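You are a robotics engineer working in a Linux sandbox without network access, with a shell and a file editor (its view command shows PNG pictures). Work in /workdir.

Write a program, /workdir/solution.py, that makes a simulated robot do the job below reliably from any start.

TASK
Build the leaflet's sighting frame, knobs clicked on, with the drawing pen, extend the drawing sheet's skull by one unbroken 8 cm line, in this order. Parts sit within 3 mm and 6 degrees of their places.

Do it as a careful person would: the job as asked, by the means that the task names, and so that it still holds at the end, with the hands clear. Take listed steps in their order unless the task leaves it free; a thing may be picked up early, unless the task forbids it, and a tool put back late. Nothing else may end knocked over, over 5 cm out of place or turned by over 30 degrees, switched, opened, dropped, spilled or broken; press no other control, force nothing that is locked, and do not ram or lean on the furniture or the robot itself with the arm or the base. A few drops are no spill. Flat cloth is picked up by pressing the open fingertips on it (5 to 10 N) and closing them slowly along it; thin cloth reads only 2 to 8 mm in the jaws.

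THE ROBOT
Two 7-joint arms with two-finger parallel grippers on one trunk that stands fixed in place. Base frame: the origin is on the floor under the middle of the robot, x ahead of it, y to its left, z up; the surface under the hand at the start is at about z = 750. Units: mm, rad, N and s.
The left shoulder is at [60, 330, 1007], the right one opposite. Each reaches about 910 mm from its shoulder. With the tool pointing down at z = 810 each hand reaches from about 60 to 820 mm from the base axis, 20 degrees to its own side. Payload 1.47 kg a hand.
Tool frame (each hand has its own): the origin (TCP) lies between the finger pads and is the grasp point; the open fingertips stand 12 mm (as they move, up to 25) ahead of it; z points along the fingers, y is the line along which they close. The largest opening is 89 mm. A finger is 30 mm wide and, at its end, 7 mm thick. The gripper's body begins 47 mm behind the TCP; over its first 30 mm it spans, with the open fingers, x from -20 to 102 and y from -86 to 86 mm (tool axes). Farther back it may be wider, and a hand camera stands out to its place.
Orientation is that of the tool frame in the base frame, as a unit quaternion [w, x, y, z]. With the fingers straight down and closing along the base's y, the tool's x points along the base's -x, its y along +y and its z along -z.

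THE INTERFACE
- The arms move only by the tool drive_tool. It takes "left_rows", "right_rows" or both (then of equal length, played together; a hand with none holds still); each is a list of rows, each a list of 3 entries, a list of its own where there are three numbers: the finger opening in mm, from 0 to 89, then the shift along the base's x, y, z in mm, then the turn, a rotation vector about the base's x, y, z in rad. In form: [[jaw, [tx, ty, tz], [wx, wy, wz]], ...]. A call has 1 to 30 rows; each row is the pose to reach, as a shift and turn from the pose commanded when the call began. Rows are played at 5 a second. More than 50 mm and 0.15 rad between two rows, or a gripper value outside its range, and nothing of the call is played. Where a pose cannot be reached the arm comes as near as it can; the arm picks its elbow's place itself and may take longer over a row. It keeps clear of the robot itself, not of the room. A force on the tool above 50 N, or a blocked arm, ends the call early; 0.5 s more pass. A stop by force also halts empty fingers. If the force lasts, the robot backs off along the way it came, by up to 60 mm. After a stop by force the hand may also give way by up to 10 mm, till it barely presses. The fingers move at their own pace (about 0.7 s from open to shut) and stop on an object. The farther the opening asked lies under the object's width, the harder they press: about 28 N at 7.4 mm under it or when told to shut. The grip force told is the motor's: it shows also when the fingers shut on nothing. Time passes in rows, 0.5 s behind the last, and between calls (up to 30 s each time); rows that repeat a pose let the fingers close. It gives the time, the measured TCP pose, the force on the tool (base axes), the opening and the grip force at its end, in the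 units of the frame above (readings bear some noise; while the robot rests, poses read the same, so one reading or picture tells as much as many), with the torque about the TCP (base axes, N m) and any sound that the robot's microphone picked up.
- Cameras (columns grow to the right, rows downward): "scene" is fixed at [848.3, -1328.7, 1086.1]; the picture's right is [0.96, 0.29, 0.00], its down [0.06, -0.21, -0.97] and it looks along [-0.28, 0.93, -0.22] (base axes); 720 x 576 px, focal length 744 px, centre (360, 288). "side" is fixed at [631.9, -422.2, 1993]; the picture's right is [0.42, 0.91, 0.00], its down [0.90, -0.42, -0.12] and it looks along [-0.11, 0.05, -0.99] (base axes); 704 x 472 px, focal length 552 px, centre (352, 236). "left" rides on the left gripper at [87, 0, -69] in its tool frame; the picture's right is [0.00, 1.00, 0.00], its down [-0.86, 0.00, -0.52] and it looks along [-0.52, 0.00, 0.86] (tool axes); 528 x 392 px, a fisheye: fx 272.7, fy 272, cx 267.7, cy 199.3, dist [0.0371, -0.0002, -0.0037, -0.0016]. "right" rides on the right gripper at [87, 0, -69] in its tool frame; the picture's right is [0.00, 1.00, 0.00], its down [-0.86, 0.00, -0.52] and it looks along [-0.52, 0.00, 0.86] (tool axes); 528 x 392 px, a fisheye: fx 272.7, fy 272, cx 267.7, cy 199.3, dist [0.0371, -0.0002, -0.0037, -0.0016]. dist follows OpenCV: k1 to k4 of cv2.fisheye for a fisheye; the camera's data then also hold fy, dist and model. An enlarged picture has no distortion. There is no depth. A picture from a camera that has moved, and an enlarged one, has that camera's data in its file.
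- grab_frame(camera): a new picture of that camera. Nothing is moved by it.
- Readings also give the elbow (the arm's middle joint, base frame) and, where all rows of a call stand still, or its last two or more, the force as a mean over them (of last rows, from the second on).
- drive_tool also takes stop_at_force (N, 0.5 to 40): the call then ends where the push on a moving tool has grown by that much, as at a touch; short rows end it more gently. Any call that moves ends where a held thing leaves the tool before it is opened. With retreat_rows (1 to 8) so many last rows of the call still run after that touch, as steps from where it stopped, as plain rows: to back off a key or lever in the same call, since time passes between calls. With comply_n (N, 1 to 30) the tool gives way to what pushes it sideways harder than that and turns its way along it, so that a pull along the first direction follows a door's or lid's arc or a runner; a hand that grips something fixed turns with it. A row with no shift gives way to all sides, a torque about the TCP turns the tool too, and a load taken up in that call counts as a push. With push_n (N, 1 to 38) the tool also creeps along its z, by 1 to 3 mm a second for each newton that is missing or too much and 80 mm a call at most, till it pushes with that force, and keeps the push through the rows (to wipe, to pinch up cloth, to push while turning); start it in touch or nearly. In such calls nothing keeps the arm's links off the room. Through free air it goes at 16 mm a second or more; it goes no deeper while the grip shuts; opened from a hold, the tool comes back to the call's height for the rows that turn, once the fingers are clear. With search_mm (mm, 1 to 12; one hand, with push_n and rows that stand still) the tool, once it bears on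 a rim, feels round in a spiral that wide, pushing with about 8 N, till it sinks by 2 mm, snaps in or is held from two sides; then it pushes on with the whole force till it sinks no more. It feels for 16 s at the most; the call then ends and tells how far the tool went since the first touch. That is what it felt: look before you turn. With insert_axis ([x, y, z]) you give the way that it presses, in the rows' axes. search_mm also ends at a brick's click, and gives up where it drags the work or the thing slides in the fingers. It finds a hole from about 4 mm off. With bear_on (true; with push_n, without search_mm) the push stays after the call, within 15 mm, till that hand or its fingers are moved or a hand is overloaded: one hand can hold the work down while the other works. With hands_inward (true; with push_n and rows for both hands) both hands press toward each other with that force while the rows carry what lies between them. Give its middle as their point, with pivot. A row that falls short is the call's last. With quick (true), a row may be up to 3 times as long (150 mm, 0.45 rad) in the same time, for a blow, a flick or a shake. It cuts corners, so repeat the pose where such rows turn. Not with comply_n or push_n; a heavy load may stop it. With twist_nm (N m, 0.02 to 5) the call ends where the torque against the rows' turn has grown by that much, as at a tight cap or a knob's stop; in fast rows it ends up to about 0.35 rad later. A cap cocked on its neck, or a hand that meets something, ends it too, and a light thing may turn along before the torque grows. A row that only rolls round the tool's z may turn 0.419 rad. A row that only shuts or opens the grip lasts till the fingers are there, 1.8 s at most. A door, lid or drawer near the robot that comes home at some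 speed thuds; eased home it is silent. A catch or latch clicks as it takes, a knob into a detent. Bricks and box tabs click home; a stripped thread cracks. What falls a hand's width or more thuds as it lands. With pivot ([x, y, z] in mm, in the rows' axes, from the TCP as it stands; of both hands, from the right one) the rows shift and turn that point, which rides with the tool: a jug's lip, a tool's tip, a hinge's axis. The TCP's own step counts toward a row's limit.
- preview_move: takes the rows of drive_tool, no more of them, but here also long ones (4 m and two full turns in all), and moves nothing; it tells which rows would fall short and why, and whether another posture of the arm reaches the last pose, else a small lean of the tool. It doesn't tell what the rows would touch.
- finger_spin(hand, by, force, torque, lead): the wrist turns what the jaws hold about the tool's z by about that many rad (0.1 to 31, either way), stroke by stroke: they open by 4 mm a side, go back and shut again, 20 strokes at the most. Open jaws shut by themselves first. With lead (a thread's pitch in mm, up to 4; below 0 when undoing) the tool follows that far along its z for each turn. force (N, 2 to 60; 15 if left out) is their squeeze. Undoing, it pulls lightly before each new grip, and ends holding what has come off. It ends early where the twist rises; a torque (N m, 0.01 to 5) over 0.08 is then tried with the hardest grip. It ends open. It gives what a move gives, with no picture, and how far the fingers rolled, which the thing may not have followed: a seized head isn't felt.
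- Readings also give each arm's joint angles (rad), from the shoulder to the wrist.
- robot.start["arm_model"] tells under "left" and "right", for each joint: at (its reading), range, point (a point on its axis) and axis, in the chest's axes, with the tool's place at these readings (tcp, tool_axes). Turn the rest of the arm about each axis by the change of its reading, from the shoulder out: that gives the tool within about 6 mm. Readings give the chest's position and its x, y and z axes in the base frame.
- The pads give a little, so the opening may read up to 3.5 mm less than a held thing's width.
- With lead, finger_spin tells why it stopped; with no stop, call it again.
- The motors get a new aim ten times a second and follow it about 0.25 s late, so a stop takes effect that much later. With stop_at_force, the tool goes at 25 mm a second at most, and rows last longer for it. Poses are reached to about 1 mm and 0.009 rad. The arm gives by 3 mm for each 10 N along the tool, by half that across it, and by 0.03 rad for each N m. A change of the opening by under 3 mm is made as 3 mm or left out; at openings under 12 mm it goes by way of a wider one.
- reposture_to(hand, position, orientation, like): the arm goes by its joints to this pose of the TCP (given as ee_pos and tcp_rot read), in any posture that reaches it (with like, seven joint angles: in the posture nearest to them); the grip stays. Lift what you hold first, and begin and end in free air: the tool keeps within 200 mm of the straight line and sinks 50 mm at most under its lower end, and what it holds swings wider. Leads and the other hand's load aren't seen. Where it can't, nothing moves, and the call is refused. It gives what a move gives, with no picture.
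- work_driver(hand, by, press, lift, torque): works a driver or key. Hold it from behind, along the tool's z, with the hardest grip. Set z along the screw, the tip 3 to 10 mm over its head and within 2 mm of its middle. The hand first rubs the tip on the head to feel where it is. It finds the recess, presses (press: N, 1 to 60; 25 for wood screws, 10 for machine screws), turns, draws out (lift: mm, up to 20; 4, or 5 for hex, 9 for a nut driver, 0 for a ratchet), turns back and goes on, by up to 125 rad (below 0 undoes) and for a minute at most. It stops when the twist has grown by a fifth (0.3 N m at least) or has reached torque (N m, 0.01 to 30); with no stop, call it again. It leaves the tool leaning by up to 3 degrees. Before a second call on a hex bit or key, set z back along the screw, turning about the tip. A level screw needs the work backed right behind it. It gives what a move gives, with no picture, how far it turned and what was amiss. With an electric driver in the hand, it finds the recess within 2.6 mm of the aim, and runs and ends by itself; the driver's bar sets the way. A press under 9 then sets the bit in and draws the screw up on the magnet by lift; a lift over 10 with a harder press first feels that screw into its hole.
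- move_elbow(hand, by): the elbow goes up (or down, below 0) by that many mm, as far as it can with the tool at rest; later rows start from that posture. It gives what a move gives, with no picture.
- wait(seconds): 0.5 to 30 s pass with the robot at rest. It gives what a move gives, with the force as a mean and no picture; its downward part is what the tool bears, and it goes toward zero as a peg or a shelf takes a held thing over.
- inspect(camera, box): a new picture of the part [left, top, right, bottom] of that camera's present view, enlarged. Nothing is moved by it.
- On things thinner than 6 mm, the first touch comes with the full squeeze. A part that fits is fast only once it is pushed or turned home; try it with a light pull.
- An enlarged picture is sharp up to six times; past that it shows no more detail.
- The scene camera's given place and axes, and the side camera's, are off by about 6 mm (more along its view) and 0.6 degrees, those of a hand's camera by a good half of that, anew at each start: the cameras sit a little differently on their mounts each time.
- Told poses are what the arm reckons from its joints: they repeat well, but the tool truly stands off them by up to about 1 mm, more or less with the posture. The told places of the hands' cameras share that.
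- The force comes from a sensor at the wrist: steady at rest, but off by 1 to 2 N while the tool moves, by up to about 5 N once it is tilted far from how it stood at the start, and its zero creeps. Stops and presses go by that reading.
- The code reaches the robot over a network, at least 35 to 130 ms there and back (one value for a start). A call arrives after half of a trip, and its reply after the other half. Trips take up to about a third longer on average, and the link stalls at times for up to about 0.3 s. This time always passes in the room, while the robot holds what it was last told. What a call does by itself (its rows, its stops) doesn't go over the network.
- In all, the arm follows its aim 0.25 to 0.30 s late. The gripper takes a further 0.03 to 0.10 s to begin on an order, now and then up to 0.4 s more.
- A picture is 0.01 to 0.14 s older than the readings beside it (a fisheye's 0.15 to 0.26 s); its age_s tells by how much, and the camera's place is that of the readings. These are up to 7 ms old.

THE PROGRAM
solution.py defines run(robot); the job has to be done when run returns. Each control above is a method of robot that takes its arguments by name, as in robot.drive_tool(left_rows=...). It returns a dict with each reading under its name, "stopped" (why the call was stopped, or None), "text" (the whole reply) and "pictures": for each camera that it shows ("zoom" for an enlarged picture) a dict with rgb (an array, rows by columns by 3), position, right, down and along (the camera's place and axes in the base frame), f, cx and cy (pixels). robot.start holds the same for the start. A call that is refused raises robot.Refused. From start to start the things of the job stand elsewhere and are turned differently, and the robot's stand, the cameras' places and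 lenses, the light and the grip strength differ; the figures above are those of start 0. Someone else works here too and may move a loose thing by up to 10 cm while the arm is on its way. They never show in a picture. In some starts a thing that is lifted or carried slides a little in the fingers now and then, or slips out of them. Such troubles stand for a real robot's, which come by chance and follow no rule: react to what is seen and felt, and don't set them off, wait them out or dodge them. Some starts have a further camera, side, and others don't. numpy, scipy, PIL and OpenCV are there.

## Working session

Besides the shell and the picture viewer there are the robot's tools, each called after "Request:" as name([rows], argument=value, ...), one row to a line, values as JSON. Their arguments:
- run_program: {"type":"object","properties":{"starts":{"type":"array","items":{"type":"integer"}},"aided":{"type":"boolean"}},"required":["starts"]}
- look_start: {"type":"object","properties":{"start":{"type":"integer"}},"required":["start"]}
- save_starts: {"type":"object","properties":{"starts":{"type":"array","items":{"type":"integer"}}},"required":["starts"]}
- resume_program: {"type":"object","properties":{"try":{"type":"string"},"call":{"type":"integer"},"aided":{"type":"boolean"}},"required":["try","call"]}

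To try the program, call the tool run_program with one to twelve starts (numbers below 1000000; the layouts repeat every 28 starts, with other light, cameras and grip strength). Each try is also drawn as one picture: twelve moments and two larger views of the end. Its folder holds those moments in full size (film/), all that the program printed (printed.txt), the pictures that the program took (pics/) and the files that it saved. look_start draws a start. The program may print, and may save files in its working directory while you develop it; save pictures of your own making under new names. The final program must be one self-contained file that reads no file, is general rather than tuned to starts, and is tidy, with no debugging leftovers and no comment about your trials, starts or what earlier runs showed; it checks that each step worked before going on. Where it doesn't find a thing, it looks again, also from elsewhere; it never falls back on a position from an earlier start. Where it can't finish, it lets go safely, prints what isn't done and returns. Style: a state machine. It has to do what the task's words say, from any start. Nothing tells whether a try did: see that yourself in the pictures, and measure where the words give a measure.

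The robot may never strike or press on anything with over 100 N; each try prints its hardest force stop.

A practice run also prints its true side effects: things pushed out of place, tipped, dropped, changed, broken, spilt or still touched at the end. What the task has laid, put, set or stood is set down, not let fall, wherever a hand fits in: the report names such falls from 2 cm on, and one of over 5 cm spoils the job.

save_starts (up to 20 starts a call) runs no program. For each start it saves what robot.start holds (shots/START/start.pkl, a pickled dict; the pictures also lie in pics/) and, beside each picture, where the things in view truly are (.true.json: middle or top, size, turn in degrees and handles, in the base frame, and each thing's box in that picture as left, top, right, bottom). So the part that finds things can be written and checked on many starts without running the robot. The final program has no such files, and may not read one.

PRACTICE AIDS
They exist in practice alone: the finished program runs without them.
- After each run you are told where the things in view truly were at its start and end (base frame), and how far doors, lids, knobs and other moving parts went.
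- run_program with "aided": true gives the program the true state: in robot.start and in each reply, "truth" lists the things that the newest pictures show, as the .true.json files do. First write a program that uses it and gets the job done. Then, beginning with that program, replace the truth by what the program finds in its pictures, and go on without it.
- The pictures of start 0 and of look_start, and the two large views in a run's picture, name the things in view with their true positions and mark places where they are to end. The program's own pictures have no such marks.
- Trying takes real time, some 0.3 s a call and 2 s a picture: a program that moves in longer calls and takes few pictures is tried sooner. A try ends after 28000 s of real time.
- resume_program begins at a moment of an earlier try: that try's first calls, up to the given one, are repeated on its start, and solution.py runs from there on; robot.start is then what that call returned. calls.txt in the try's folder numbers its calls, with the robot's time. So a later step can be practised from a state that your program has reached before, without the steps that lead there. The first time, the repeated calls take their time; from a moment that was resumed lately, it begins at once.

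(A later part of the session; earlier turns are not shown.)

```bash
cd /workdir && cat src/d_parts.py | sed -n 1,242p; cat dev/core.py; cat dev/pq dev/pb
```

```text
# ---------------------------------------------------------------------------- the kit
# Each thing's frame has its origin in the middle of its underside.

TABLE_Z, TABLE_FRONT = 750.0, 270.0      # the front edge is no farther out than this
SHEET_Z = TABLE_Z + 0.3
POST_X, POST_Y, ROD_Y = 80.0, 48.0, -52.0
BEECH, BRASS, RED, STEEL = (190, 147, 100), (145, 106, 34), (165, 56, 45), (66, 63, 62)
GLASS, GREEN = (90, 88, 82), (50, 58, 47)


def plate_shape(half_x, half_y, height):
    return Shape().box((-half_x, -half_y, 0), (half_x, half_y, height), spacing=4)


def base_shape():
    shape = plate_shape(99.8, 74.8, 22)
    corners = 9.4 * np.array([(1, 1, 0), (-1, 1, 0), (-1, -1, 0), (1, -1, 0)])
    for x in (-POST_X, POST_X):
        middle = np.array([x, POST_Y, 22])
        for a, b in zip(corners, np.roll(corners, 1, axis=0)):
            shape.line(middle + a, middle + b, [UP], dark=-unit(a + b), spacing=1.2)
    return shape.hole((0, ROD_Y, 22), 5.3)


def leaflet_shape():
    shape = Shape()
    for x in (-210, 210):
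        shape.line((x, -96, 2), (x, 96, 2), spacing=5).line((x, -96, 2), (x, 38, 265), spacing=5)
    for z in range(30, 260, 30):
        shape.block((-208, 0.51 * z - 95, z - 30), (208, 97 - 0.23 * z, z))
    return shape.line((-210, -96, 2), (210, -96, 2), spacing=8).line((-210, 38, 265), (210, 38, 265), spacing=8)


def post_shape():
    """Two flanges with a groove between them on either side, flared at the top, and a pin."""
    shape = Shape().box((-9, -9, 0), (9, 9, 142.4), axes=(2,), spacing=4)
    for sx, sy in ((1, 1), (1, -1), (-1, 1), (-1, -1)):
        front, side = (sx, 0, 0), (0, sy, 0)
        for a, b, faces, spacing in (((9, 9, 0), (9, 2.4, 0), [front], 0.7), ((9, 9, 0), (0, 9, 0), [side], 0.9),
                                     ((9, 2.4, 0), (9, 2.4, 130), [front], 8),
                                     ((9, 9, 142.4), (0, 9, 142.4), [UP], 1.2),
                                     ((9, 3.8, 142.4), (0, 3.8, 142.4), [UP], 1.2),
                                     ((9, 9, 142.4), (9, 3.8, 142.4), [UP], 1)):
            shape.line(np.multiply(a, (sx, sy, 1)), np.multiply(b, (sx, sy, 1)), faces, spacing=spacing)
    return shape.turned((4, 143), (4, 159.8), (2.2, 163.7), (0, 163.7))


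def bottom_rail_shape():
    """A bar with a tongue at either end, which is bevelled above and below."""
    shape = Shape().box((-69.7, -6.9, 0.4), (69.7, 6.9, 19.6), spacing=3).block((-75, -2, 2), (75, 2, 18))
    for signs in product((1, -1), repeat=3):
        x, y, z = np.diag(signs)
        corner, crest = 75 * x + 1.97 * y + 8 * z + 10 * UP, 73.4 * x + 1.18 * y + 9.9 * z + 10 * UP
        for a, b, faces in ((corner, corner - 8 * z, [x, y]), (corner, corner - 2 * y, [x, x + z]),
                            (corner, corner - 5 * x, [y, 2 * y + z]), (corner, crest, [x + z, 2 * y + z]),
                            (crest, crest - 1.2 * y, [x + z, z]), (crest, crest - 3.4 * x, [2 * y + z, z])):
            shape.line(a, b, unit(faces), spacing=1)
    return shape


def pane_shape():
    """A clear plate with a grid of dark bars in it."""
    shape = Shape().box((-74.7, -2, 0), (74.7, 2, 104), spacing=6)
    shape.boxes = []
    for x in np.arange(-65, 66, 26):
        shape.dark_bar((x - 0.5, -2.1, 0), (x + 0.5, 2.1, 104), 2, 8)
        shape.dark_bar((x - 0.5, -2.1, 103.9), (x + 0.5, 2.1, 104), 1, 0.8)
    for z in np.arange(13, 92, 26):
        shape.dark_bar((-70, -2.1, z - 0.5), (70, 2.1, z + 0.5), 0, 8)
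    return shape


def pane_top_shape():
    """What is clear to see of the pane edge on: its top, with the ends of the bars."""
    shape = Shape().box((-74.6, -2, 102.9), (74.6, 2, 103), axes=(0, 1), spacing=4)
    for x in np.arange(-65, 66, 26):
        shape.dark_bar((x - 0.5, -2.1, 103.9), (x + 0.5, 2.1, 104), 1, 0.6)
    return shape


def top_rail_shape():
    shape = Shape().box((-94.8, -9.9, 0), (94.8, 9.9, 10), spacing=3)
    return shape.hole((-POST_X, 0, 10), 4.75).hole((POST_X, 0, 10), 4.75)


def knob_shape():
    shape = Shape(vivid=True).hole((0, 0, 0), 4.4, -UP)
    return shape.turned((0, 0), (7, 0), (7, 3), (9.5, 7), (10, 12), (8.5, 17), (4, 20), (0, 20))


def rod_shape():
    return Shape().turned((0, 0), (3.6, 0), (5, 1.6), (5, 71.4), (3.6, 73), (0, 73))


def sleeve_shape():
    shape = Shape().turned((0, 0), (8.9, 0), (8.9, 39.3), (8.2, 40), (0, 40))
    return shape.hole((0, 0, 40), 5.9).hole((0, 0, 0), 5.9, -UP)


def peep_shape():
    shape = Shape().turned((0, 0), (8.95, 0), (8.95, 19), (6.3, 21.5)).hole((0, 0, 0), 5.7, -UP)
    out = circle(60)[:, [0, 2, 1]]
    out = out[out[:, 2] > -0.8]
    for side in (-1, 1):
        shape._mark((0, 2 * side, 34) + 14.5 * out, np.cross((0, 1, 0), out), [(0, side, 0), out])
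        shape.hole((0, 2 * side, 34), 4.4, np.array([0, side, 0]))
    return shape.block((-10, -2, 22), (10, 2, 44)).block((-14, -2, 28), (14, 2, 38))


def pen_shape():
    """The pen as if it stood on its tip, with the cap on its back end."""
    return Shape().turned((0, 0), (0.4, 0), (2.1, 5.5), (3.8, 13.5), (5.1, 31.5), (5.8, 60), (5.95, 102),
                          (6.4, 102.2), (6.55, 144.5), (5, 146.5), (0, 146.5))


@dataclass(eq=False)
class Thing:
    name: str
    shape: Shape
    solids: list
    pose: np.ndarray = None
    colour: tuple = None

    def lattice(self, steps):
        """Points in each of its solids, at these shares of their half edges."""
        return np.concatenate([apply(box, list(product(steps, repeat=3))) for box in self.solids])


@dataclass(eq=False)
class Part(Thing):
    width: float = 0.0              # between the jaws while it stands
    grips: list = ()                # tool poses in its frame while it stands, the best first
    turns: int = 2                  # in how many turns about z it looks the same
    flips: bool = False             # whether it looks the same upside down
    rests: list = ()                # how it is turned when it lies on a level top
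    leans: list = ()                # and when it stands or is propped up
    rights: float = 0.0             # from how many degrees of tilt it rights itself
    holds: list = ()                # where on its long axis it can be taken while it lies
    slot: tuple = ()                # where it comes on the board
    seat: tuple = ()                # where it goes on the base
    entry: float = 0.0              # how far over its seat it first meets the frame
    mates: list = ()                # the parts that guide it there
    in_grooves: bool = False        # whether it goes between them
    fall: float = 0.0               # how far over its seat the hand has to let go
    peek: float = 0.0               # how far to its side the hand goes to see it
    edge_on: Shape = None           # what is seen of it from right above, if less than its shape
    tint: tuple = None              # for parts that may stand beside the board
    last_seen: np.ndarray = None    # where to look first while its pose is unknown
    done: bool = False

    @property
    def height(self):
        return max(box[2, 3] + box[2, 2] for box in self.solids)

    @property
    def middle(self):
        return UP * self.height / 2

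    @property
    def top(self):
        """Where on its axis it guides the parts that go over it."""
        return UP * (self.height - 8)

    @property
    def size(self):
        """How far it reaches from its middle."""
        return max(norm(np.abs(box[:3, 3] - self.middle) + np.diag(box)[:3]) for box in self.solids)


ROUND = 16
STANDING = np.eye(4)


def tipped(tilts, spin=0.0):
    """A part spun about its z axis, then tipped over by each of the tilts, in degrees."""
    return [pose(turn=(0, np.radians(tilt), 0)) @ pose(turn=UP * np.radians(spin)) for tilt in tilts]


def rolled(rolls, slope=0.0):
    """A part rolled about its x axis by each of the angles, with that axis sloping; in degrees."""
    return [pose(turn=(0, np.radians(slope), 0)) @ pose(turn=(np.radians(roll), 0, 0)) for roll in rolls]


def grips_at(z, yaws=(0.0,), pitches=(0.0, 0.25, -0.25, 0.45), x=0.0):
    return [hand_down((x, 0, z), yaw, pitch) for pitch in pitches for yaw in yaws]


def knob_grips():
    """The bulb sits just behind the fingertips; in tight places, near a corner of the pads."""
    ways = ((0, 0, 8), (0, 8, 8), (0, -8, 8), (0.3, -8, 6.3), (-0.3, 8, 6.3), (0.55, -10, 6.3), (-0.55, 10, 6.3))
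    return [hand_down((0, 0, 11), 0.0, pitch) @ pose((-aside, 0, behind - fingertip(20)))
            for pitch, aside, behind in ways]


def kit():
    """The frame's parts in the leaflet's order."""
    posts = [Part('post', post_shape(), [upright(9, 9, 142), upright(4, 4, 164)], colour=BEECH, width=18,
                  grips=grips_at(125, (0.0, np.pi / 2)), rests=[*tipped((90,)), *tipped((90,), 90)],
                  leans=[*tipped((0, 20, 50, 78, 102, 130, 160)), *tipped((78, 102), 90)],
                  holds=[(0, 0, z) for z in (100, 70, 130, 40)], slot=(x, 80, 4), seat=(side * POST_X, POST_Y, 4),
                  entry=18) for x, side in ((130, -1), (55, 1))]
    rail = dict(colour=BEECH, flips=True, rests=rolled((90, 0)), mates=posts,
                leans=[*rolled((45,)), *(T for slope in (12, 35, 60) for T in rolled((0, 90), slope))])
    bottom_rail = Part('bottom rail', bottom_rail_shape(), [upright(75, 7, 19.5)], width=14,
                       grips=[hand_down((-42, 0, 36), 0.0, 0.27)], holds=[(x, 0, 10) for x in (0, 25, -25, 50, -50)],
                       slot=(-90, -55, 18), seat=(0, POST_Y, 22), entry=146, in_grooves=True, fall=10, **rail)
    pane = Part('grid pane', pane_shape(), [upright(75, 2, 104)], colour=GLASS, width=4, grips=grips_at(102, x=15),
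                flips=True, leans=[*rolled((90, 76, 58, 38, 18, 0)), *rolled((90, 0), 12), *rolled((0,), 90)],
                holds=[(15, 0, 92), (50, 0, 92), (-50, 0, 92), (63, 0, 52), (-63, 0, 52)], slot=(-85, 80, 4),
                seat=(0, POST_Y, 42), entry=126, mates=posts, in_grooves=True, peek=50, edge_on=pane_top_shape())
    top_rail = Part('top rail', top_rail_shape(), [upright(95, 10, 10)], width=20,
                    grips=[*grips_at(24), hand_down((0, 0, 26.5))], holds=[(x, 0, 5) for x in (0, 25, -25, 55, -55)],
                    slot=(-80, 10, 25), seat=(0, POST_Y, 146), entry=22, **rail)
    knobs = [Part('knob', knob_shape(), [upright(10, 10, 20)], colour=BRASS, width=20, grips=knob_grips(), turns=ROUND,
                  rests=tipped((84,)), leans=tipped((0, 107, 146, 180)), rights=18, holds=[(0, 0, 11)],
                  slot=(x, -60, 18), seat=(post.seat[0], POST_Y, 156), entry=12, mates=[post], tint=(-0.7, 1.7, -1.0))
             for x, post in zip((80, 140), posts)]
    rod = Part('sight rod', rod_shape(), [upright(5, 5, 73)], colour=BRASS, width=10, grips=grips_at(70), turns=ROUND,
               flips=True, rests=tipped((90,)), leans=tipped((0, 20, 45, 70)), holds=[(0, 0, z) for z in (52, 36, 66)],
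               slot=(70, 15, 4), seat=(0, ROD_Y, 4), entry=18)
    sleeve = Part('sight sleeve', sleeve_shape(), [upright(9, 9, 40)], colour=RED, width=18, grips=grips_at(42),
                  turns=ROUND, flips=True, rests=tipped((90,)), leans=tipped((0, 30, 60)),
                  holds=[(0, 0, z) for z in (28, 20, 36)], slot=(135, 15, 18), seat=(0, ROD_Y, 22), entry=55,
                  mates=[rod], tint=(1.0, -1.7, 0.7))
    peep = Part('peep sight', peep_shape(), [upright(9, 9, 20), solid((-15, -2, 21), (15, 2, 48))], colour=STEEL,
                width=4, grips=grips_at(50, pitches=(0.0, -0.25, 0.25, 0.45)), rests=tipped((102,), 90),
                leans=[*tipped((0, 70, 135), 90), *tipped((80,))], holds=[(0, 0, 8), (0, 0, 2)],
                slot=(20, -75, 18), seat=(0, ROD_Y, 62), entry=15, mates=[rod])
    return [*posts, bottom_rail, pane, top_rail, *knobs, rod, sleeve, peep]


def drawing_pen():
    return Part('drawing pen', pen_shape(), [upright(6, 6, 146)], colour=GREEN, turns=ROUND, rests=tipped((90,)),
                leans=tipped((78, 102)), holds=[(0, 0, 84)])


def board_solids():
    """The board, with the pegs and supports that its parts come on."""
    pegs = [flat(x, y, 18) @ upright(4, 4, 11) for x, y in ((80, -60), (140, -60), (135, 15), (20, -75))]
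    return [upright(180, 115, 18), *pegs, *(flat(x, 10, 18) @ upright(4, 18, 7) for x in (-125, -35))]


import glob
_src=''.join(open(f).read() for f in sorted(glob.glob('/workdir/src/*.py')))
open('/workdir/dev/_built.py','w').write(_src)
exec(compile(_src,'/workdir/dev/_built.py','exec'))
np.set_printoptions(precision=3,suppress=True,linewidth=170)
from PIL import Image
def overlay(shot,items,gamma=0.7,scale=1,others=()):
    im=(255*(shot.rgb/255)**gamma).astype(np.uint8)
    im=cv2.resize(im,None,fx=scale,fy=scale,interpolation=cv2.INTER_CUBIC)
    for T,shape,col in items:
        P,_,_=shape.edges(apply(inverse(T),shot.eye)); P=apply(T,P)
        if not shape.on_hand: P=P[shot.sees(P,others)]
        for u,v in (shot.project(P)+.5)*scale-.5:
            if abs(u)<5000 and abs(v)<5000: cv2.circle(im,(int(u*16),int(v*16)),16,col,-1,cv2.LINE_AA,4)
    return Image.fromarray(im)
import pickle,sys,os,json
sys.path.insert(0,'/workdir/dev'); sys.path.insert(0,'/workdir')
from mont import mont
def load(s,run='012'):
    log,T=pickle.load(open(f'/workdir/runs/{run}_start{s}/log.pkl','rb'))
    return [(tag,Shot(p,c,t,o)) for tag,p,c,t,o in log],T
def tp(T,n): return [flat(*t['centre'],np.radians(t['yaw'] or 0)) for k,t in sorted(T.items()) if t['name']==n]
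H={'grooved post':82,'bottom rail':10,'top rail':5,'grid pane':52,'peep sight':24,'post knob':10,'sight rod':36.5,'sight sleeve':20,'frame base':11,'frame board':14}
def rundir(r):
    return sorted(glob.glob(f'/workdir/runs/{r}*'))[0] if not os.path.isdir(f'/workdir/runs/{r}') else f'/workdir/runs/{r}'
class Log:
    def __init__(s,r):
        d=pickle.load(open(rundir(r)+'/log.pkl','rb')); s.fits=[{**f,'shots':[k for k in f['shots'] if k is not None]} for f in d['fits']]; s.raw=d['shots']; s.truth=d['truth']; s.d=d
        b=Bench(); s.shape={t.name:t.shape for t in (*[v for v in vars(b).values() if isinstance(v,Thing)],*b.parts)}; s.shape['?']=pane_top_shape()
    def shot(s,i):
        p,c,t,o=s.raw[i][:4]; return Shot({**p,'rgb':cv2.imdecode(p['rgb'],1)},c,t,o)
    def refit(s,i,shape=None,prior=None):
        f=s.fits[i]
        return fit_shape([(s.shot(k),shape or s.shape[f['name']]) for k in f['shots']],f['guess'],f['prior'] if prior is None else prior,f['frame'],[(T,s.shape[n]) for T,n in f['others'] if n in s.shape])
    def view(s,i,scale=1.2,gamma=.7):
        f=s.fits[i]; out=[]
        for k in f['shots']:
            im=overlay(s.shot(k),[(f['pose'],s.shape[f['name']],(0,255,0))],gamma,scale,[(T,s.shape[n]) for T,n in f['others'] if n in s.shape])
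            ImageDraw.Draw(im).text((3,3),f"{i} {f['name']} {f['support']:.2f} {f['state']}",fill=(255,0,255)); out.append(im)
        return out
from PIL import ImageDraw
def job_at(run,call):
    """offline Job restored from a snapshot"""
    L=Log(run); g=globals()
    txt=open('/workdir/dev/m_debug.py').read()
    exec(txt[txt.index('def _things(job)'):txt.index('import re as _re')],g)
    class R: start=_blank(L.d['start']); Refused=KeyError
    job=Job(R); keep=Job.calibrate; _restore(job,pickle.loads(L.d['snaps'][call][0])); Job.calibrate=keep
    return job,L
def why(arm,T,opening,bench,*but):
    q=arm.model.solve(T); out=['posture',None if q is None else q.round(2)]
    sol=list(T@hand_solids(opening)) if q is None else arm.model.solids(q,opening)
    for t in bench.things(*but):
        g=[gaps(b,[t.pose@x for x in t.solids]).min() for b in sol]
        if min(g)<15: out.append((t.name,int(np.argmin(g)),round(min(g),1)))
    return out
def plan_way(b,p,arms): return Planner(b,p,p.pose,arms).way()
def halved(s,k=2):
    p=dict(s.picture); p['rgb']=cv2.resize(np.asarray(p['rgb']),None,fx=1/k,fy=1/k,interpolation=cv2.INTER_AREA)
    for a in('f','cx','cy','fy'):
        if a in p: p[a]=p[a]/k
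    return Shot(p,s.camera,s.tool,s.opening)
#!/bin/bash
# pq run from to [width]: everything between two calls, less the multi-start fits and plain travel
/workdir/dev/pb $1 $2 $3 '.' ${4:-160} | awk '/fit#/{ n=$2 $3; c++; last=$0; if (n==p) {next} p=n; print; next } {p=""; print}' | grep -v 'guess#.*r150 ev=0.[0-2]' | grep -vE 'drive . n[0-9]+ j[0-9]+ \[[^]]*\] +-> .* g[0-9]+ *$'
#!/bin/bash
# pb run from to : brief log between two call numbers (states, guesses, ways, troubles, stops)
/workdir/dev/pl $1 | awk -v a=$2 -v b=$3 '{ if (match($0,/@[0-9]+$/)) n=substr($0,RSTART+1)+0; if (n>=a && n<=b) print }' | grep -E "${4:-guess#|way |!!|\*\*|held moved|Setback|cannot|== (search|drag|present|take_over|lay|press|give_up)}" | grep -v Setback | cut -c1-${5:-150}
```

```bash
cd /workdir && for s in 31 47 109; do echo "=== $s"; dev/pb 052_start$s 0 5000 'guess#[0-9]+ r12|way |!!|\*\*|cannot|== (drag|present|take_over|press|give_up|set_down)' 130 | grep -v 'r12 ev=0.[0-2]' | head -70; done
```

```text
=== 31
 way seat right cost 2.9 lean 0.00 from [338 2 768] tilt 0 to [322 -274 906] 1s
 ** HELD True [321.8 -274.3 949.3] true [321.0, -274.0, 950.0] tilt 0
 ** TOSSED 70 [454.1 -290.6 801.8]
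 guess#24 r12 ev=0.62 s=0.62 v=1.0 tone=0.70 at=[461.4 -295.7 780.7] tilt=84 true [461.0, -295.0, 781.0] tilt 85
 way lay right cost 6.9 lean 1.10 from [452 -299 781] tilt 84 to [450 -183 752] 8s
 ** TOSSED 107 [465.8 -254.8 798.8]
 guess#28 r12 ev=0.60 s=0.60 v=1.0 tone=0.77 at=[464.5 -254.7 781.7] tilt=85 true [464.0, -254.0, 781.0] tilt 85
 way lay right cost 5.9 lean 1.10 from [457 -261 781] tilt 85 to [450 -183 752] 7s
 == set_down knob @104
 guess#32 r12 ev=0.46 s=0.46 v=1.0 tone=0.79 at=[479.4 -174.0 757.7] tilt=0 true [480.0, -174.0, 760.0] tilt 0
 guess#35 r12 ev=0.53 s=0.53 v=1.0 tone=0.74 at=[480.5 -174.3 759.6] tilt=0 true [480.0, -174.0, 760.0] tilt 0
 way seat right cost 1.7 lean 0.00 from [480 -174 750] tilt 0 to [322 -274 906] 1s
 ** HELD True [321.8 -273.9 949.9] true [322.0, -274.0, 950.0] tilt 0
 ** TOSSED 70 [378.5 -306.8 805.0]
 guess#40 r12 ev=0.68 s=0.68 v=1.0 tone=0.72 at=[332.0 -268.4 780.8] tilt=84 true [331.0, -268.0, 781.0] tilt 84
 way seat right cost 4.0 lean 0.85 from [322 -270 781] tilt 84 to [322 -274 906] 10s
 == set_down knob @186
 guess#44 r12 ev=0.63 s=0.63 v=1.0 tone=0.76 at=[486.6 -174.4 759.4] tilt=146 true [486.0, -174.0, 760.0] tilt 145
 way seat right cost 3.6 lean 0.85 from [488 -169 769] tilt 146 to [322 -274 906] 9s
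 !! TROUBLE the knob slipped out of the fingers
 guess#59 r12 ev=0.79 s=0.79 v=1.0 tone=0.70 at=[550.3 -91.7 759.1] tilt=85 true [550.0, -91.0, 759.0] tilt 85
 way lay right cost 5.9 lean 1.10 from [551 -82 759] tilt 85 to [510 -183 752] 11s
 way seat right cost 1.6 lean 0.00 from [510 -180 750] tilt 0 to [322 -274 906] 1s
 ** HELD True [322.5 -274.5 949.0] true [322.0, -274.0, 950.0] tilt 2
 ** TOSSED 80 [460.7 -336.3 802.8]
 guess#66 r12 ev=0.57 s=0.57 v=1.0 tone=0.72 at=[483.0 -302.0 782.1] tilt=85 true [482.0, -302.0, 781.0] tilt 84
 way seat right cost 2.6 lean 0.00 from [488 -294 781] tilt 85 to [322 -274 906] 9s
 == give_up knob @322
=== 47
 way seat right cost 2.7 lean 0.00 from [308 116 768] tilt 0 to [452 -89 906] 1s
 ** HELD True [451.8 -88.4 950.8] true [451.0, -89.0, 950.0] tilt 0
 ** TOSSED 70 [427.5 -225.6 805.3]
 guess#24 r12 ev=0.49 s=0.49 v=1.0 tone=0.85 at=[410.0 -185.0 778.1] tilt=84 true [409.0, -185.0, 781.0] tilt 84
 guess#27 r12 ev=0.52 s=0.52 v=1.0 tone=0.79 at=[408.4 -185.6 779.9] tilt=83 true [409.0, -185.0, 781.0] tilt 84
 way seat right cost 2.6 lean 0.00 from [407 -176 781] tilt 83 to [452 -89 906] 7s
 ** TOSSED 110 [550.1 31.2 783.4]
 guess#31 r12 ev=0.42 s=0.42 v=1.0 tone=0.80 at=[544.6 97.5 760.7] tilt=85 true [544.0, 98.0, 759.0] tilt 84
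 guess#34 r12 ev=0.54 s=0.54 v=1.0 tone=0.82 at=[544.6 97.5 760.6] tilt=84 true [544.0, 98.0, 759.0] tilt 84
 way seat right cost 2.7 lean 0.15 from [555 97 759] tilt 84 to [452 -89 906] 6s
 ** TOSSED 165 [478.8 -189.0 805.6]
 guess#38 r12 ev=0.58 s=0.58 v=1.0 tone=0.75 at=[478.6 -186.1 781.6] tilt=146 true [479.0, -186.0, 782.0] tilt 145
 way seat right cost 3.7 lean 0.85 from [474 -183 791] tilt 146 to [452 -89 906] 8s
 ** HELD True [450.0 -88.7 950.4] true [450.0, -89.0, 950.0] tilt 4
 ** TOSSED 80 [431.0 -76.3 805.2]
 guess#43 r12 ev=0.55 s=0.55 v=1.0 tone=0.84 at=[419.5 -55.3 758.5] tilt=84 true [419.0, -55.0, 759.0] tilt 84
 !! TROUBLE there is no way to take the knob
 guess#56 r12 ev=0.50 s=0.50 v=1.0 tone=0.81 at=[420.3 -54.4 759.5] tilt=83 true [419.0, -55.0, 759.0] tilt 84
 way drag right cost 32.6 lean 0.00 from [412 -49 759] tilt 83 to [412 -29 759] 10s
 == drag knob @226
 guess#60 r12 ev=0.60 s=0.60 v=1.0 tone=0.86 at=[419.3 -48.0 759.7] tilt=83 true [418.0, -48.0, 759.0] tilt 84
 way seat right cost 5.8 lean 0.38 from [411 -43 759] tilt 83 to [452 -89 906] 8s
 !! TROUBLE the fingers missed the knob
 guess#204 r12 ev=0.52 s=0.64 v=1.0 tone=0.51 at=[507.4 -39.5 760.8] tilt=146 true [506.0, -40.0, 760.0] tilt 145
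 way drag right cost 23.6 lean 0.00 from [513 -39 769] tilt 146 to [555 -39 769] 7s
 == drag knob @294
 guess#208 r12 ev=0.42 s=0.42 v=1.0 tone=0.81 at=[518.3 -43.1 760.7] tilt=84 true [518.0, -42.0, 759.0] tilt 84
 guess#211 r12 ev=0.51 s=0.54 v=1.0 tone=0.64 at=[518.8 -41.2 762.6] tilt=85 true [518.0, -42.0, 759.0] tilt 84
 way lay left cost 7.6 lean 1.10 from [529 -40 762] tilt 85 to [510 463 752] 6s
 == set_down knob @345
 guess#215 r12 ev=0.50 s=0.50 v=1.0 tone=0.92 at=[503.3 580.1 760.5] tilt=1 true [503.0, 580.0, 760.0] tilt 0
 guess#218 r12 ev=0.54 s=0.54 v=1.0 tone=0.87 at=[503.7 581.3 757.3] tilt=0 true [503.0, 580.0, 760.0] tilt 0
 way seat left cost 1.9 lean 0.00 from [504 581 747] tilt 0 to [452 -89 906] 0s
 ** HELD True [450.5 -88.9 951.6] true [450.0, -90.0, 952.0] tilt 1
 ** TOSSED 55 [475.5 -260.8 796.9]
 guess#223 r12 ev=0.70 s=0.70 v=1.0 tone=0.87 at=[481.9 -245.7 775.1] tilt=0 true [483.0, -246.0, 776.0] tilt 156
 !! TROUBLE there is no way to take the knob
 guess#236 r12 ev=0.57 s=0.57 v=1.0 tone=0.91 at=[482.2 -246.1 772.2] tilt=84 true [483.0, -246.0, 776.0] tilt 156
 way drag right cost 34.9 lean 0.00 from [475 -252 771] tilt 84 to [491 -214 771] 7s
 !! TROUBLE the knob is not where it was
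 guess#380 r12 ev=0.55 s=0.55 v=1.0 tone=0.93 at=[481.8 -246.0 771.4] tilt=84 true [483.0, -246.0, 776.0] tilt 156
 way drag right cost 35.9 lean 0.00 from [474 -252 770] tilt 84 to [490 -214 770] 7s
 !! TROUBLE the knob is not where it was
 guess#524 r12 ev=0.65 s=0.65 v=1.0 tone=0.82 at=[482.0 -246.1 772.0] tilt=84 true [483.0, -246.0, 776.0] tilt 156
 way drag right cost 35.1 lean 0.00 from [474 -252 771] tilt 84 to [490 -214 771] 8s
 == drag knob @615
 guess#528 r12 ev=0.41 s=0.54 v=1.0 tone=0.46 at=[482.3 -244.9 774.5] tilt=0 true [483.0, -246.0, 775.0] tilt 164
 guess#531 r12 ev=0.47 s=0.51 v=1.0 tone=0.63 at=[481.9 -244.3 778.1] tilt=107 true [483.0, -246.0, 775.0] tilt 164
 guess#534 r12 ev=0.52 s=0.54 v=1.0 tone=0.66 at=[482.2 -244.7 770.7] tilt=0 true [483.0, -246.0, 775.0] tilt 164
 way drag right cost 28.2 lean 0.00 from [482 -245 761] tilt 0 to [498 -206 761] 8s
 == drag knob @665
 guess#538 r12 ev=0.55 s=0.55 v=1.0 tone=0.69 at=[482.2 -245.5 775.0] tilt=0 true [483.0, -245.0, 775.0] tilt 180
 way drag right cost 26.5 lean 0.00 from [482 -246 765] tilt 0 to [482 -204 765] 8s
 == drag knob @682
 guess#542 r12 ev=0.61 s=0.61 v=1.0 tone=0.75 at=[482.2 -245.3 775.1] tilt=0 true [483.0, -245.0, 775.0] tilt 180
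 way drag right cost 26.5 lean 0.00 from [482 -245 765] tilt 0 to [482 -203 765] 8s
 == drag knob @700
 guess#546 r12 ev=0.58 s=0.66 v=1.0 tone=0.58 at=[482.5 -244.3 774.2] tilt=0 true [483.0, -245.0, 775.0] tilt 180
 way drag right cost 26.7 lean 0.00 from [482 -244 764] tilt 0 to [482 -202 764] 8s
 == drag knob @718
 guess#550 r12 ev=0.59 s=0.69 v=1.0 tone=0.56 at=[482.3 -244.7 773.4] tilt=0 true [483.0, -245.0, 775.0] tilt 180
 way drag right cost 27.1 lean 0.00 from [482 -245 763] tilt 0 to [482 -203 763] 8s
 == drag knob @736
 guess#554 r12 ev=0.65 s=0.73 v=1.0 tone=0.59 at=[482.5 -244.7 774.1] tilt=0 true [483.0, -245.0, 775.0] tilt 180
 way drag right cost 26.8 lean 0.00 from [483 -245 764] tilt 0 to [483 -203 764] 8s
 == drag knob @756
 guess#558 r12 ev=0.66 s=0.66 v=1.0 tone=0.76 at=[482.4 -244.8 775.1] tilt=0 true [483.0, -245.0, 775.0] tilt 180
 way drag right cost 26.5 lean 0.00 from [482 -245 765] tilt 0 to [482 -203 765] 8s
 == drag knob @773
 guess#562 r12 ev=0.67 s=0.67 v=1.0 tone=0.83 at=[482.3 -245.1 775.4] tilt=0 
=== 109
 way seat right cost 2.7 lean 0.00 from [302 26 768] tilt 0 to [441 -167 906] 1s
 ** HELD True [440.6 -167.3 950.3] true [440.0, -167.0, 950.0] tilt 1
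 ** TOSSED 62 [461.5 -216.1 804.1]
 guess#24 r12 ev=0.73 s=0.73 v=1.0 tone=0.79 at=[437.3 -225.3 781.8] tilt=0 
 way seat right cost 1.5 lean 0.00 from [437 -225 772] tilt 0 to [441 -167 906] 1s
 ** HELD False [440.7 -167.4 950.2] true [440.0, -167.0, 950.0] tilt 179
 ** TOSSED 70 [481.5 -155.9 780.8]
 guess#29 r12 ev=0.47 s=0.47 v=1.0 tone=0.95 at=[489.2 -150.8 761.8] tilt=84 true [488.0, -150.0, 759.0] tilt 84
 guess#32 r12 ev=0.55 s=0.55 v=1.0 tone=0.98 at=[488.9 -150.9 760.5] tilt=84 true [488.0, -150.0, 759.0] tilt 84
 way lay right cost 9.1 lean 0.86 from [499 -151 759] tilt 84 to [513 -140 752] 6s
 ** TOSSED 107 [376.8 -186.7 803.6]
 guess#36 r12 ev=0.60 s=0.60 v=1.0 tone=0.97 at=[377.4 -202.3 781.9] tilt=84 true [376.0, -202.0, 781.0] tilt 84
 way seat right cost 2.7 lean 0.00 from [387 -203 781] tilt 84 to [441 -167 906] 8s
 ** HELD True [440.3 -167.3 949.9] true [441.0, -167.0, 949.0] tilt 1
 ** TOSSED 70 [529.1 -304.3 772.7]
 guess#41 r12 ev=0.52 s=0.52 v=1.0 tone=0.91 at=[530.0 -290.0 760.0] tilt=84 true [530.0, -289.0, 759.0] tilt 84
 way seat right cost 2.7 lean 0.00 from [540 -291 759] tilt 84 to [441 -167 906] 8s
 ** TOSSED 146 [479.9 -365.5 783.9]
 guess#45 r12 ev=0.59 s=0.59 v=1.0 tone=0.99 at=[490.1 -362.6 760.9] tilt=84 true [490.0, -362.0, 759.0] tilt 85
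 !! TROUBLE there is no way to take the knob
 guess#59 r12 ev=0.72 s=0.72 v=1.0 tone=0.98 at=[490.1 -362.5 760.7] tilt=85 true [490.0, -362.0, 759.0] tilt 85
 way drag right cost 27.3 lean 0.40 from [500 -364 759] tilt 85 to [539 -380 759] 8s
 == drag knob @264
 guess#63 r12 ev=0.58 s=0.58 v=1.0 tone=0.98 at=[490.2 -362.6 760.7] tilt=84 true [490.0, -362.0, 759.0] tilt 85
 way drag right cost 27.3 lean 0.40 from [500 -364 759] tilt 84 to [539 -381 759] 7s
 == drag knob @298
 guess#67 r12 ev=0.63 s=0.63 v=1.0 tone=0.99 at=[490.3 -362.7 760.4] tilt=84 true [490.0, -362.0, 759.0] tilt 85
 way drag right cost 27.3 lean 0.40 from [500 -364 759] tilt 84 to [539 -381 759] 6s
 == drag knob @329
 guess#71 r12 ev=0.70 s=0.70 v=1.0 tone=0.99 at=[490.8 -362.5 761.4] tilt=85 true [490.0, -362.0, 759.0] tilt 85
 way drag right cost 27.1 lean 0.40 from [501 -364 759] tilt 85 to [539 -380 759] 9s
 == drag knob @358
 guess#75 r12 ev=0.61 s=0.61 v=1.0 tone=0.99 at=[490.0 -362.7 760.2] tilt=84 true [490.0, -362.0, 759.0] tilt 85
 way drag right cost 27.3 lean 0.40 from [500 -364 759] tilt 84 to [539 -380 759] 7s
 == drag knob @392
 guess#79 r12 ev=0.70 s=0.70 v=1.0 tone=0.98 at=[490.6 -362.7 760.7] tilt=85 true [490.0, -362.0, 759.0] tilt 85
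 way drag right cost 27.1 lean 0.40 from [500 -364 759] tilt 85 to [539 -380 759] 7s
 == drag knob @421
 guess#83 r12 ev=0.59 s=0.59 v=1.0 tone=0.98 at=[490.0 -362.7 760.6] tilt=84 true [490.0, -362.0, 759.0] tilt 85
 way drag right cost 27.3 lean 0.40 from [500 -364 759] tilt 84 to [539 -380 759] 8s
 == drag knob @453
 guess#87 r12 ev=0.58 s=0.58 v=1.0 tone=0.98 at=[489.9 -362.5 760.9] tilt=84 true [490.0, -362.0, 759.0] tilt 85
 way drag right cost 27.3 lean 0.40 from [500 -364 759] tilt 84 to [539 -380 759] 9s
 == drag knob @484
 guess#91 r12 ev=0.58 s=0.58 v=1.0 tone=0.98 at=[488.9 -362.8 760.6] tilt=84 true [489.0, -362.0, 759.0] tilt 85
 way drag right cost 27.3 lean 0.40 from [499 -365 759] tilt 84 to [537 -381 759] 7s
 == drag knob @515
 guess#95 r12 ev=0.71 s=0.71 v=1.0 tone=0.98 at=[489.2 -362.3 761.4] tilt=85 true [489.0, -362.0, 759.0] tilt 85
 way drag right cost 27.2 lean 0.40 from [499 -364 759] tilt 85 to [538 -380 759] 8s
 == drag knob @550
 guess#99 r12 ev=0.60 s=0.60 v=1.0 tone=0.98 at=[489.0 -362.7 760.6] tilt=84 true [489.0, -362.0, 759.0] tilt 85
 way drag right cost 27.3 lean 0.40 from [499 -364 759] tilt 84 to [538 -381 759] 8s
 == drag knob @582
 guess#103 r12 ev=0.71 s=0.71 v=1.0 tone=0.99 at=[488.9 -362.3 761.0] tilt=85 true [488.0, -362.0, 759.0] tilt 85
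 way drag right cost 27.2 lean 0.40 from [499 -364 759] tilt 85 to [537 -380 759] 8s
 == drag knob @613
 guess#107 r12 ev=0.61 s=0.61 v=1.0 tone=0.98 at=[488.8 -362.7 760.9] tilt=84 true [488.0, -362.0, 759.0] tilt 85
 == give_up knob @638
```

```bash
cd /workdir && for s in 76 4; do echo "=== $s"; dev/pb 052_start$s 0 1300 'guess#[0-9]+ r12|way |!!|\*\*|cannot|== (present|take_over|press|give_up|set_down)' 130 | grep -v 'r12 ev=0.[0-2]' | sed 's/ s=.* at=/ at=/' | head -48; done; cat dev/k109.py | head -30
```

```text
=== 76
 way seat right cost 2.8 lean 0.00 from [298 -14 768] tilt 0 to [336 -208 906] 1s
 ** HELD True [336.0 -208.0 949.3] true [336.0, -208.0, 950.0] tilt 0
 ** TOSSED 55 [591.2 -3.1 783.0]
 guess#24 r12 ev=0.69 at=[580.5 -29.9 759.3] tilt=1 true [580.0, -29.0, 760.0] tilt 180
 way seat right cost 1.5 lean 0.00 from [581 -30 750] tilt 0 to [336 -208 906] 1s
 ** HELD False [335.9 -208.4 949.8] true [336.0, -209.0, 950.0] tilt 180
 ** TOSSED 62 [554.4 -196.1 783.9]
 guess#29 r12 ev=0.51 at=[533.1 -223.0 758.8] tilt=106 true [534.0, -222.0, 760.0] tilt 101
 !! TROUBLE there is no way to take the knob
 guess#43 r12 ev=0.50 at=[533.6 -223.2 758.6] tilt=106 true [534.0, -222.0, 760.0] tilt 101
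 way drag right cost 27.8 lean 0.40 from [526 -217 761] tilt 106 to [565 -233 761] 7s
 guess#47 r12 ev=0.50 at=[534.7 -223.2 759.9] tilt=106 true [535.0, -223.0, 760.0] tilt 106
 way drag right cost 27.4 lean 0.00 from [527 -217 763] tilt 106 to [569 -217 763] 7s
 guess#51 r12 ev=0.57 at=[534.7 -223.0 760.0] tilt=106 true [535.0, -223.0, 760.0] tilt 106
 way drag right cost 27.4 lean 0.00 from [527 -217 763] tilt 106 to [569 -217 763] 8s
 guess#55 r12 ev=0.44 at=[534.6 -223.5 759.0] tilt=106 true [535.0, -223.0, 760.0] tilt 106
 guess#58 r12 ev=0.49 at=[534.8 -223.4 759.1] tilt=106 true [535.0, -223.0, 760.0] tilt 106
 guess#61 r12 ev=0.47 at=[534.7 -223.6 759.1] tilt=106 true [535.0, -223.0, 760.0] tilt 106
 way drag right cost 27.6 lean 0.00 from [527 -217 763] tilt 106 to [569 -217 763] 7s
 guess#65 r12 ev=0.57 at=[542.9 -225.3 759.2] tilt=146 true [543.0, -225.0, 760.0] tilt 145
 way drag right cost 27.2 lean 0.00 from [540 -221 769] tilt 146 to [582 -221 769] 7s
 guess#69 r12 ev=0.90 at=[561.7 -222.9 759.5] tilt=85 true [562.0, -223.0, 760.0] tilt 84
 way seat right cost 2.8 lean 0.00 from [571 -219 759] tilt 85 to [336 -208 906] 6s
 ** TOSSED 146 [407.9 -209.0 797.5]
 guess#73 r12 ev=0.70 at=[405.7 -201.3 781.2] tilt=0 
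 way seat right cost 1.6 lean 0.00 from [406 -201 772] tilt 0 to [336 -208 906] 1s
 ** HELD False [336.2 -207.7 950.2] true [336.0, -208.0, 950.0] tilt 180
 ** TOSSED 70 [490.4 -67.9 782.6]
 guess#78 r12 ev=0.57 at=[487.2 -45.3 757.8] tilt=84 true [488.0, -45.0, 759.0] tilt 84
 !! TROUBLE there is no way to take the knob
 guess#92 r12 ev=0.56 at=[487.7 -45.4 758.1] tilt=84 true [488.0, -45.0, 759.0] tilt 84
 way drag left cost 30.5 lean 0.40 from [488 -35 759] tilt 84 to [518 -6 759] 8s
 guess#96 r12 ev=0.54 at=[494.0 -45.2 760.1] tilt=84 true [494.0, -45.0, 759.0] tilt 84
 way drag left cost 28.1 lean 0.40 from [494 -35 759] tilt 84 to [523 -6 759] 8s
 guess#100 r12 ev=0.54 at=[493.4 -45.6 758.6] tilt=84 true [494.0, -45.0, 759.0] tilt 84
 way drag right cost 27.9 lean 0.40 from [488 -37 759] tilt 84 to [518 -67 759] 8s
 guess#104 r12 ev=0.44 at=[497.2 -48.8 759.0] tilt=107 true [497.0, -48.0, 760.0] tilt 106
 guess#107 r12 ev=0.47 at=[497.6 -49.7 758.1] tilt=107 true [497.0, -48.0, 760.0] tilt 106
 guess#110 r12 ev=0.43 at=[496.2 -48.5 759.3] tilt=107 true [497.0, -48.0, 760.0] tilt 106
 guess#113 r12 ev=0.46 at=[497.2 -48.9 758.2] tilt=107 true [497.0, -48.0, 760.0] tilt 106
 guess#116 r12 ev=0.45 at=[496.8 -48.4 759.8] tilt=106 true [497.0, -48.0, 760.0] tilt 106
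 way drag right cost 27.4 lean 0.40 from [494 -41 763] tilt 107 to [523 -71 763] 8s
 guess#120 r12 ev=0.63 at=[503.4 -60.5 758.3] tilt=0 true [504.0, -60.0, 760.0] tilt 180
 way seat right cost 4.2 lean 0.55 from [503 -60 750] tilt 0 to [336 -208 906] 0s
 ** HELD False [335.6 -207.8 950.7] true [335.0, -209.0, 950.0] tilt 180
 ** TOSSED 70 [340.6 -218.4 795.8]
 guess#125 r12 ev=0.65 at=[341.0 -218.8 782.4] tilt=107 true [341.0, -219.0, 782.0] tilt 106
 way seat left cost 3.2 lean 0.15 from [350 -217 785] tilt 107 to [336 -208 906] 7s
=== 4
 way seat right cost 2.8 lean 0.00 from [309 115 768] tilt 0 to [448 -109 906] 1s
 ** HELD True [447.6 -109.8 950.3] true [448.0, -110.0, 950.0] tilt 0
 ** TOSSED 62 [358.1 -190.5 805.3]
 guess#24 r12 ev=0.45 at=[387.0 -157.2 783.0] tilt=84 true [388.0, -157.0, 781.0] tilt 84
 guess#27 r12 ev=0.47 at=[387.2 -156.5 782.3] tilt=83 true [388.0, -157.0, 781.0] tilt 84
 guess#30 r12 ev=0.44 at=[387.2 -156.6 782.5] tilt=84 true [388.0, -157.0, 781.0] tilt 84
 way lay right cost 6.8 lean 0.85 from [395 -150 781] tilt 83 to [512 -62 752] 8s
 !! TROUBLE the right arm was stopped on its way
 guess#45 r12 ev=0.46 at=[388.3 -157.7 784.5] tilt=84 true [388.0, -157.0, 781.0] tilt 84
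 guess#48 r12 ev=0.65 at=[386.7 -157.1 781.8] tilt=84 true [388.0, -157.0, 781.0] tilt 84
 way seat right cost 2.6 lean 0.00 from [394 -151 781] tilt 84 to [448 -109 906] 8s
 ** TOSSED 146 [405.9 -255.3 802.9]
 guess#52 r12 ev=0.52 at=[411.8 -265.1 773.4] tilt=107 true [412.0, -265.0, 776.0] tilt 109
 !! TROUBLE there is no way to take the knob
 guess#67 r12 ev=0.60 at=[411.6 -266.6 774.8] tilt=107 true [412.0, -265.0, 776.0] tilt 109
 way drag right cost 36.5 lean 0.40 from [418 -274 778] tilt 107 to [418 -254 778] 7s
 guess#71 r12 ev=0.44 at=[411.7 -265.5 773.9] tilt=83 true [412.0, -264.0, 776.0] tilt 125
 guess#74 r12 ev=0.55 at=[412.5 -265.7 776.9] tilt=146 true [412.0, -264.0, 776.0] tilt 125
 way drag right cost 35.5 lean 0.40 from [416 -270 785] tilt 146 to [430 -256 785] 7s
 !! TROUBLE the knob is not where it was
 guess#240 r12 ev=0.53 at=[412.5 -265.6 776.3] tilt=145 true [412.0, -264.0, 776.0] tilt 125
 way drag right cost 36.1 lean 0.40 from [416 -270 785] tilt 145 to [430 -256 785] 8s
 !! TROUBLE the knob is not where it was
 guess#406 r12 ev=0.42 at=[412.4 -265.6 776.7] tilt=146 true [412.0, -264.0, 776.0] tilt 125
 guess#409 r12 ev=0.48 at=[410.1 -264.0 777.0] tilt=107 true [412.0, -264.0, 776.0] tilt 125
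 guess#412 r12 ev=0.52 at=[412.2 -265.7 775.7] tilt=145 true [412.0, -264.0, 776.0] tilt 125
 way drag right cost 36.8 lean 0.40 from [416 -270 784] tilt 145 to [430 -256 784] 8s
 !! TROUBLE the knob is not where it was
 guess#578 r12 ev=0.48 at=[411.8 -265.7 773.5] tilt=84 true [412.0, -264.0, 776.0] tilt 125
 guess#581 r12 ev=0.51 at=[412.4 -265.7 776.8] tilt=145 true [412.0, -264.0, 776.0] tilt 125
 way drag right cost 35.6 lean 0.40 from [416 -270 785] tilt 145 to [430 -256 785] 7s
 guess#585 r12 ev=0.53 at=[410.3 -264.7 772.5] tilt=108 true [412.0, -264.0, 776.0] tilt 124
 way drag right cost 39.4 lean 0.40 from [417 -272 776] tilt 108 to [417 -252 776] 8s
 guess#589 r12 ev=0.54 at=[411.9 -266.8 774.2] tilt=107 true [412.0, -264.0, 776.0] tilt 121
 way drag right cost 37.3 lean 0.40 from [418 -274 777] tilt 107 to [418 -254 777] 8s
 guess#593 r12 ev=0.47 at=[412.2 -265.8 776.1] tilt=145 true [412.0, -264.0, 776.0] tilt 125
 guess#596 r12 ev=0.49 at=[412.9 -266.4 774.5] tilt=146 true [412.0, -264.0, 776.0] tilt 125
 way drag left cost 38.4 lean 0.40 from [417 -271 783] tilt 146 to [431 -256 783] 8s
 !! TROUBLE the knob is not where it was
 guess#762 r12 ev=0.50 at=[412.6 -266.4 773.4] tilt=146 true [412.0, -264.0, 776.0] tilt 125
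 way drag left cost 39.8 lean 0.40 from [416 -271 782] tilt 146 to [430 -257 782] 7s
 !! TROUBLE the knob is not where it was
 guess#929 r12 ev=0.48 at=[411.2 -264.9 777.0] tilt=83 true [412.0, -264.0, 776.0] tilt 125
 guess#932 r12 ev=0.54 at=[412.2 -265.5 776.6] tilt=145 true [412.0, -264.0, 776.0] tilt 125
 way drag right cost 35.7 lean 0.40 from [416 -270 785] tilt 145 to [430 -256 785] 7s
 guess#936 r12 ev=0.41 at=[412.1 -265.3 774.2] tilt=107 true [412.0, -264.0, 776.0] tilt 125
 !! TROUBLE the left arm was stopped on its way
 guess#1101 r12 ev=0.52 at=[411.0 -262.7 774.5] tilt=107 true [412.0, -264.0, 776.0] tilt 125
exec(open('/workdir/dev/core.py').read())
import re
call=int(re.search(r'approach knob @(\d+)',open('/workdir/runs/049_start109/trace.txt').read()).group(1))
job,L=job_at('049_start109',call); bench=job.bench; knob=bench.parts[5]; knob.pose=None
A={a.side:a for a in job.arms}
def pic(n,side,opening=88.8):
    f=f'/workdir/runs/048_start109/pics/{n:03d}_zoom.png'
    p=json.load(open(f[:-4]+'.json')); p['rgb']=cv2.imread(f)[...,::-1].copy()
    s=A[side]._shot(p); s.opening=opening; return s
def show(f): return f'ev={f.evidence:.2f} s={f.support:.2f} w={f.weakest:.2f} v={f.in_view:.1f} tone={f.tone:.2f} at={apply(f.pose,knob.middle).round(1)} tilt={np.degrees(lean_of(f.pose)):.0f} axis={f.pose[:3,2].round(2)}'
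if __name__=='__main__':
    side=job.arm.side; print(side); ims=[]
    wide=guess_poses([pic(224,side),pic(226,side)],knob,np.array([340,0,750.]),SEARCH_REACH,bench,bench.known_places(knob))
    for f in wide[:3]: print(show(f))
    sh=[pic(228,side),pic(233,side)]
    close=guess_poses(sh,knob,np.r_[wide[0].pose[:2,3],750.],12,bench,[wide[0].pose])
    for f in close[:3]: print(show(f))
    ims+=[overlay(s,[(close[0].pose,knob.shape,(0,255,0))]) for s in sh+[pic(235,side)]]
    sh=[pic(358,side),pic(360,side)]
    wide=guess_poses(sh,knob,np.array([440,-166,750.]),SEARCH_REACH,bench,bench.known_places(knob))
    for f in wide[:4]: print(show(f))
    ims+=[overlay(s,[(wide[0].pose,knob.shape,(0,255,0))]) for s in sh+[pic(363,side)]]
    mont(ims,'/workdir/m.png',3)
```

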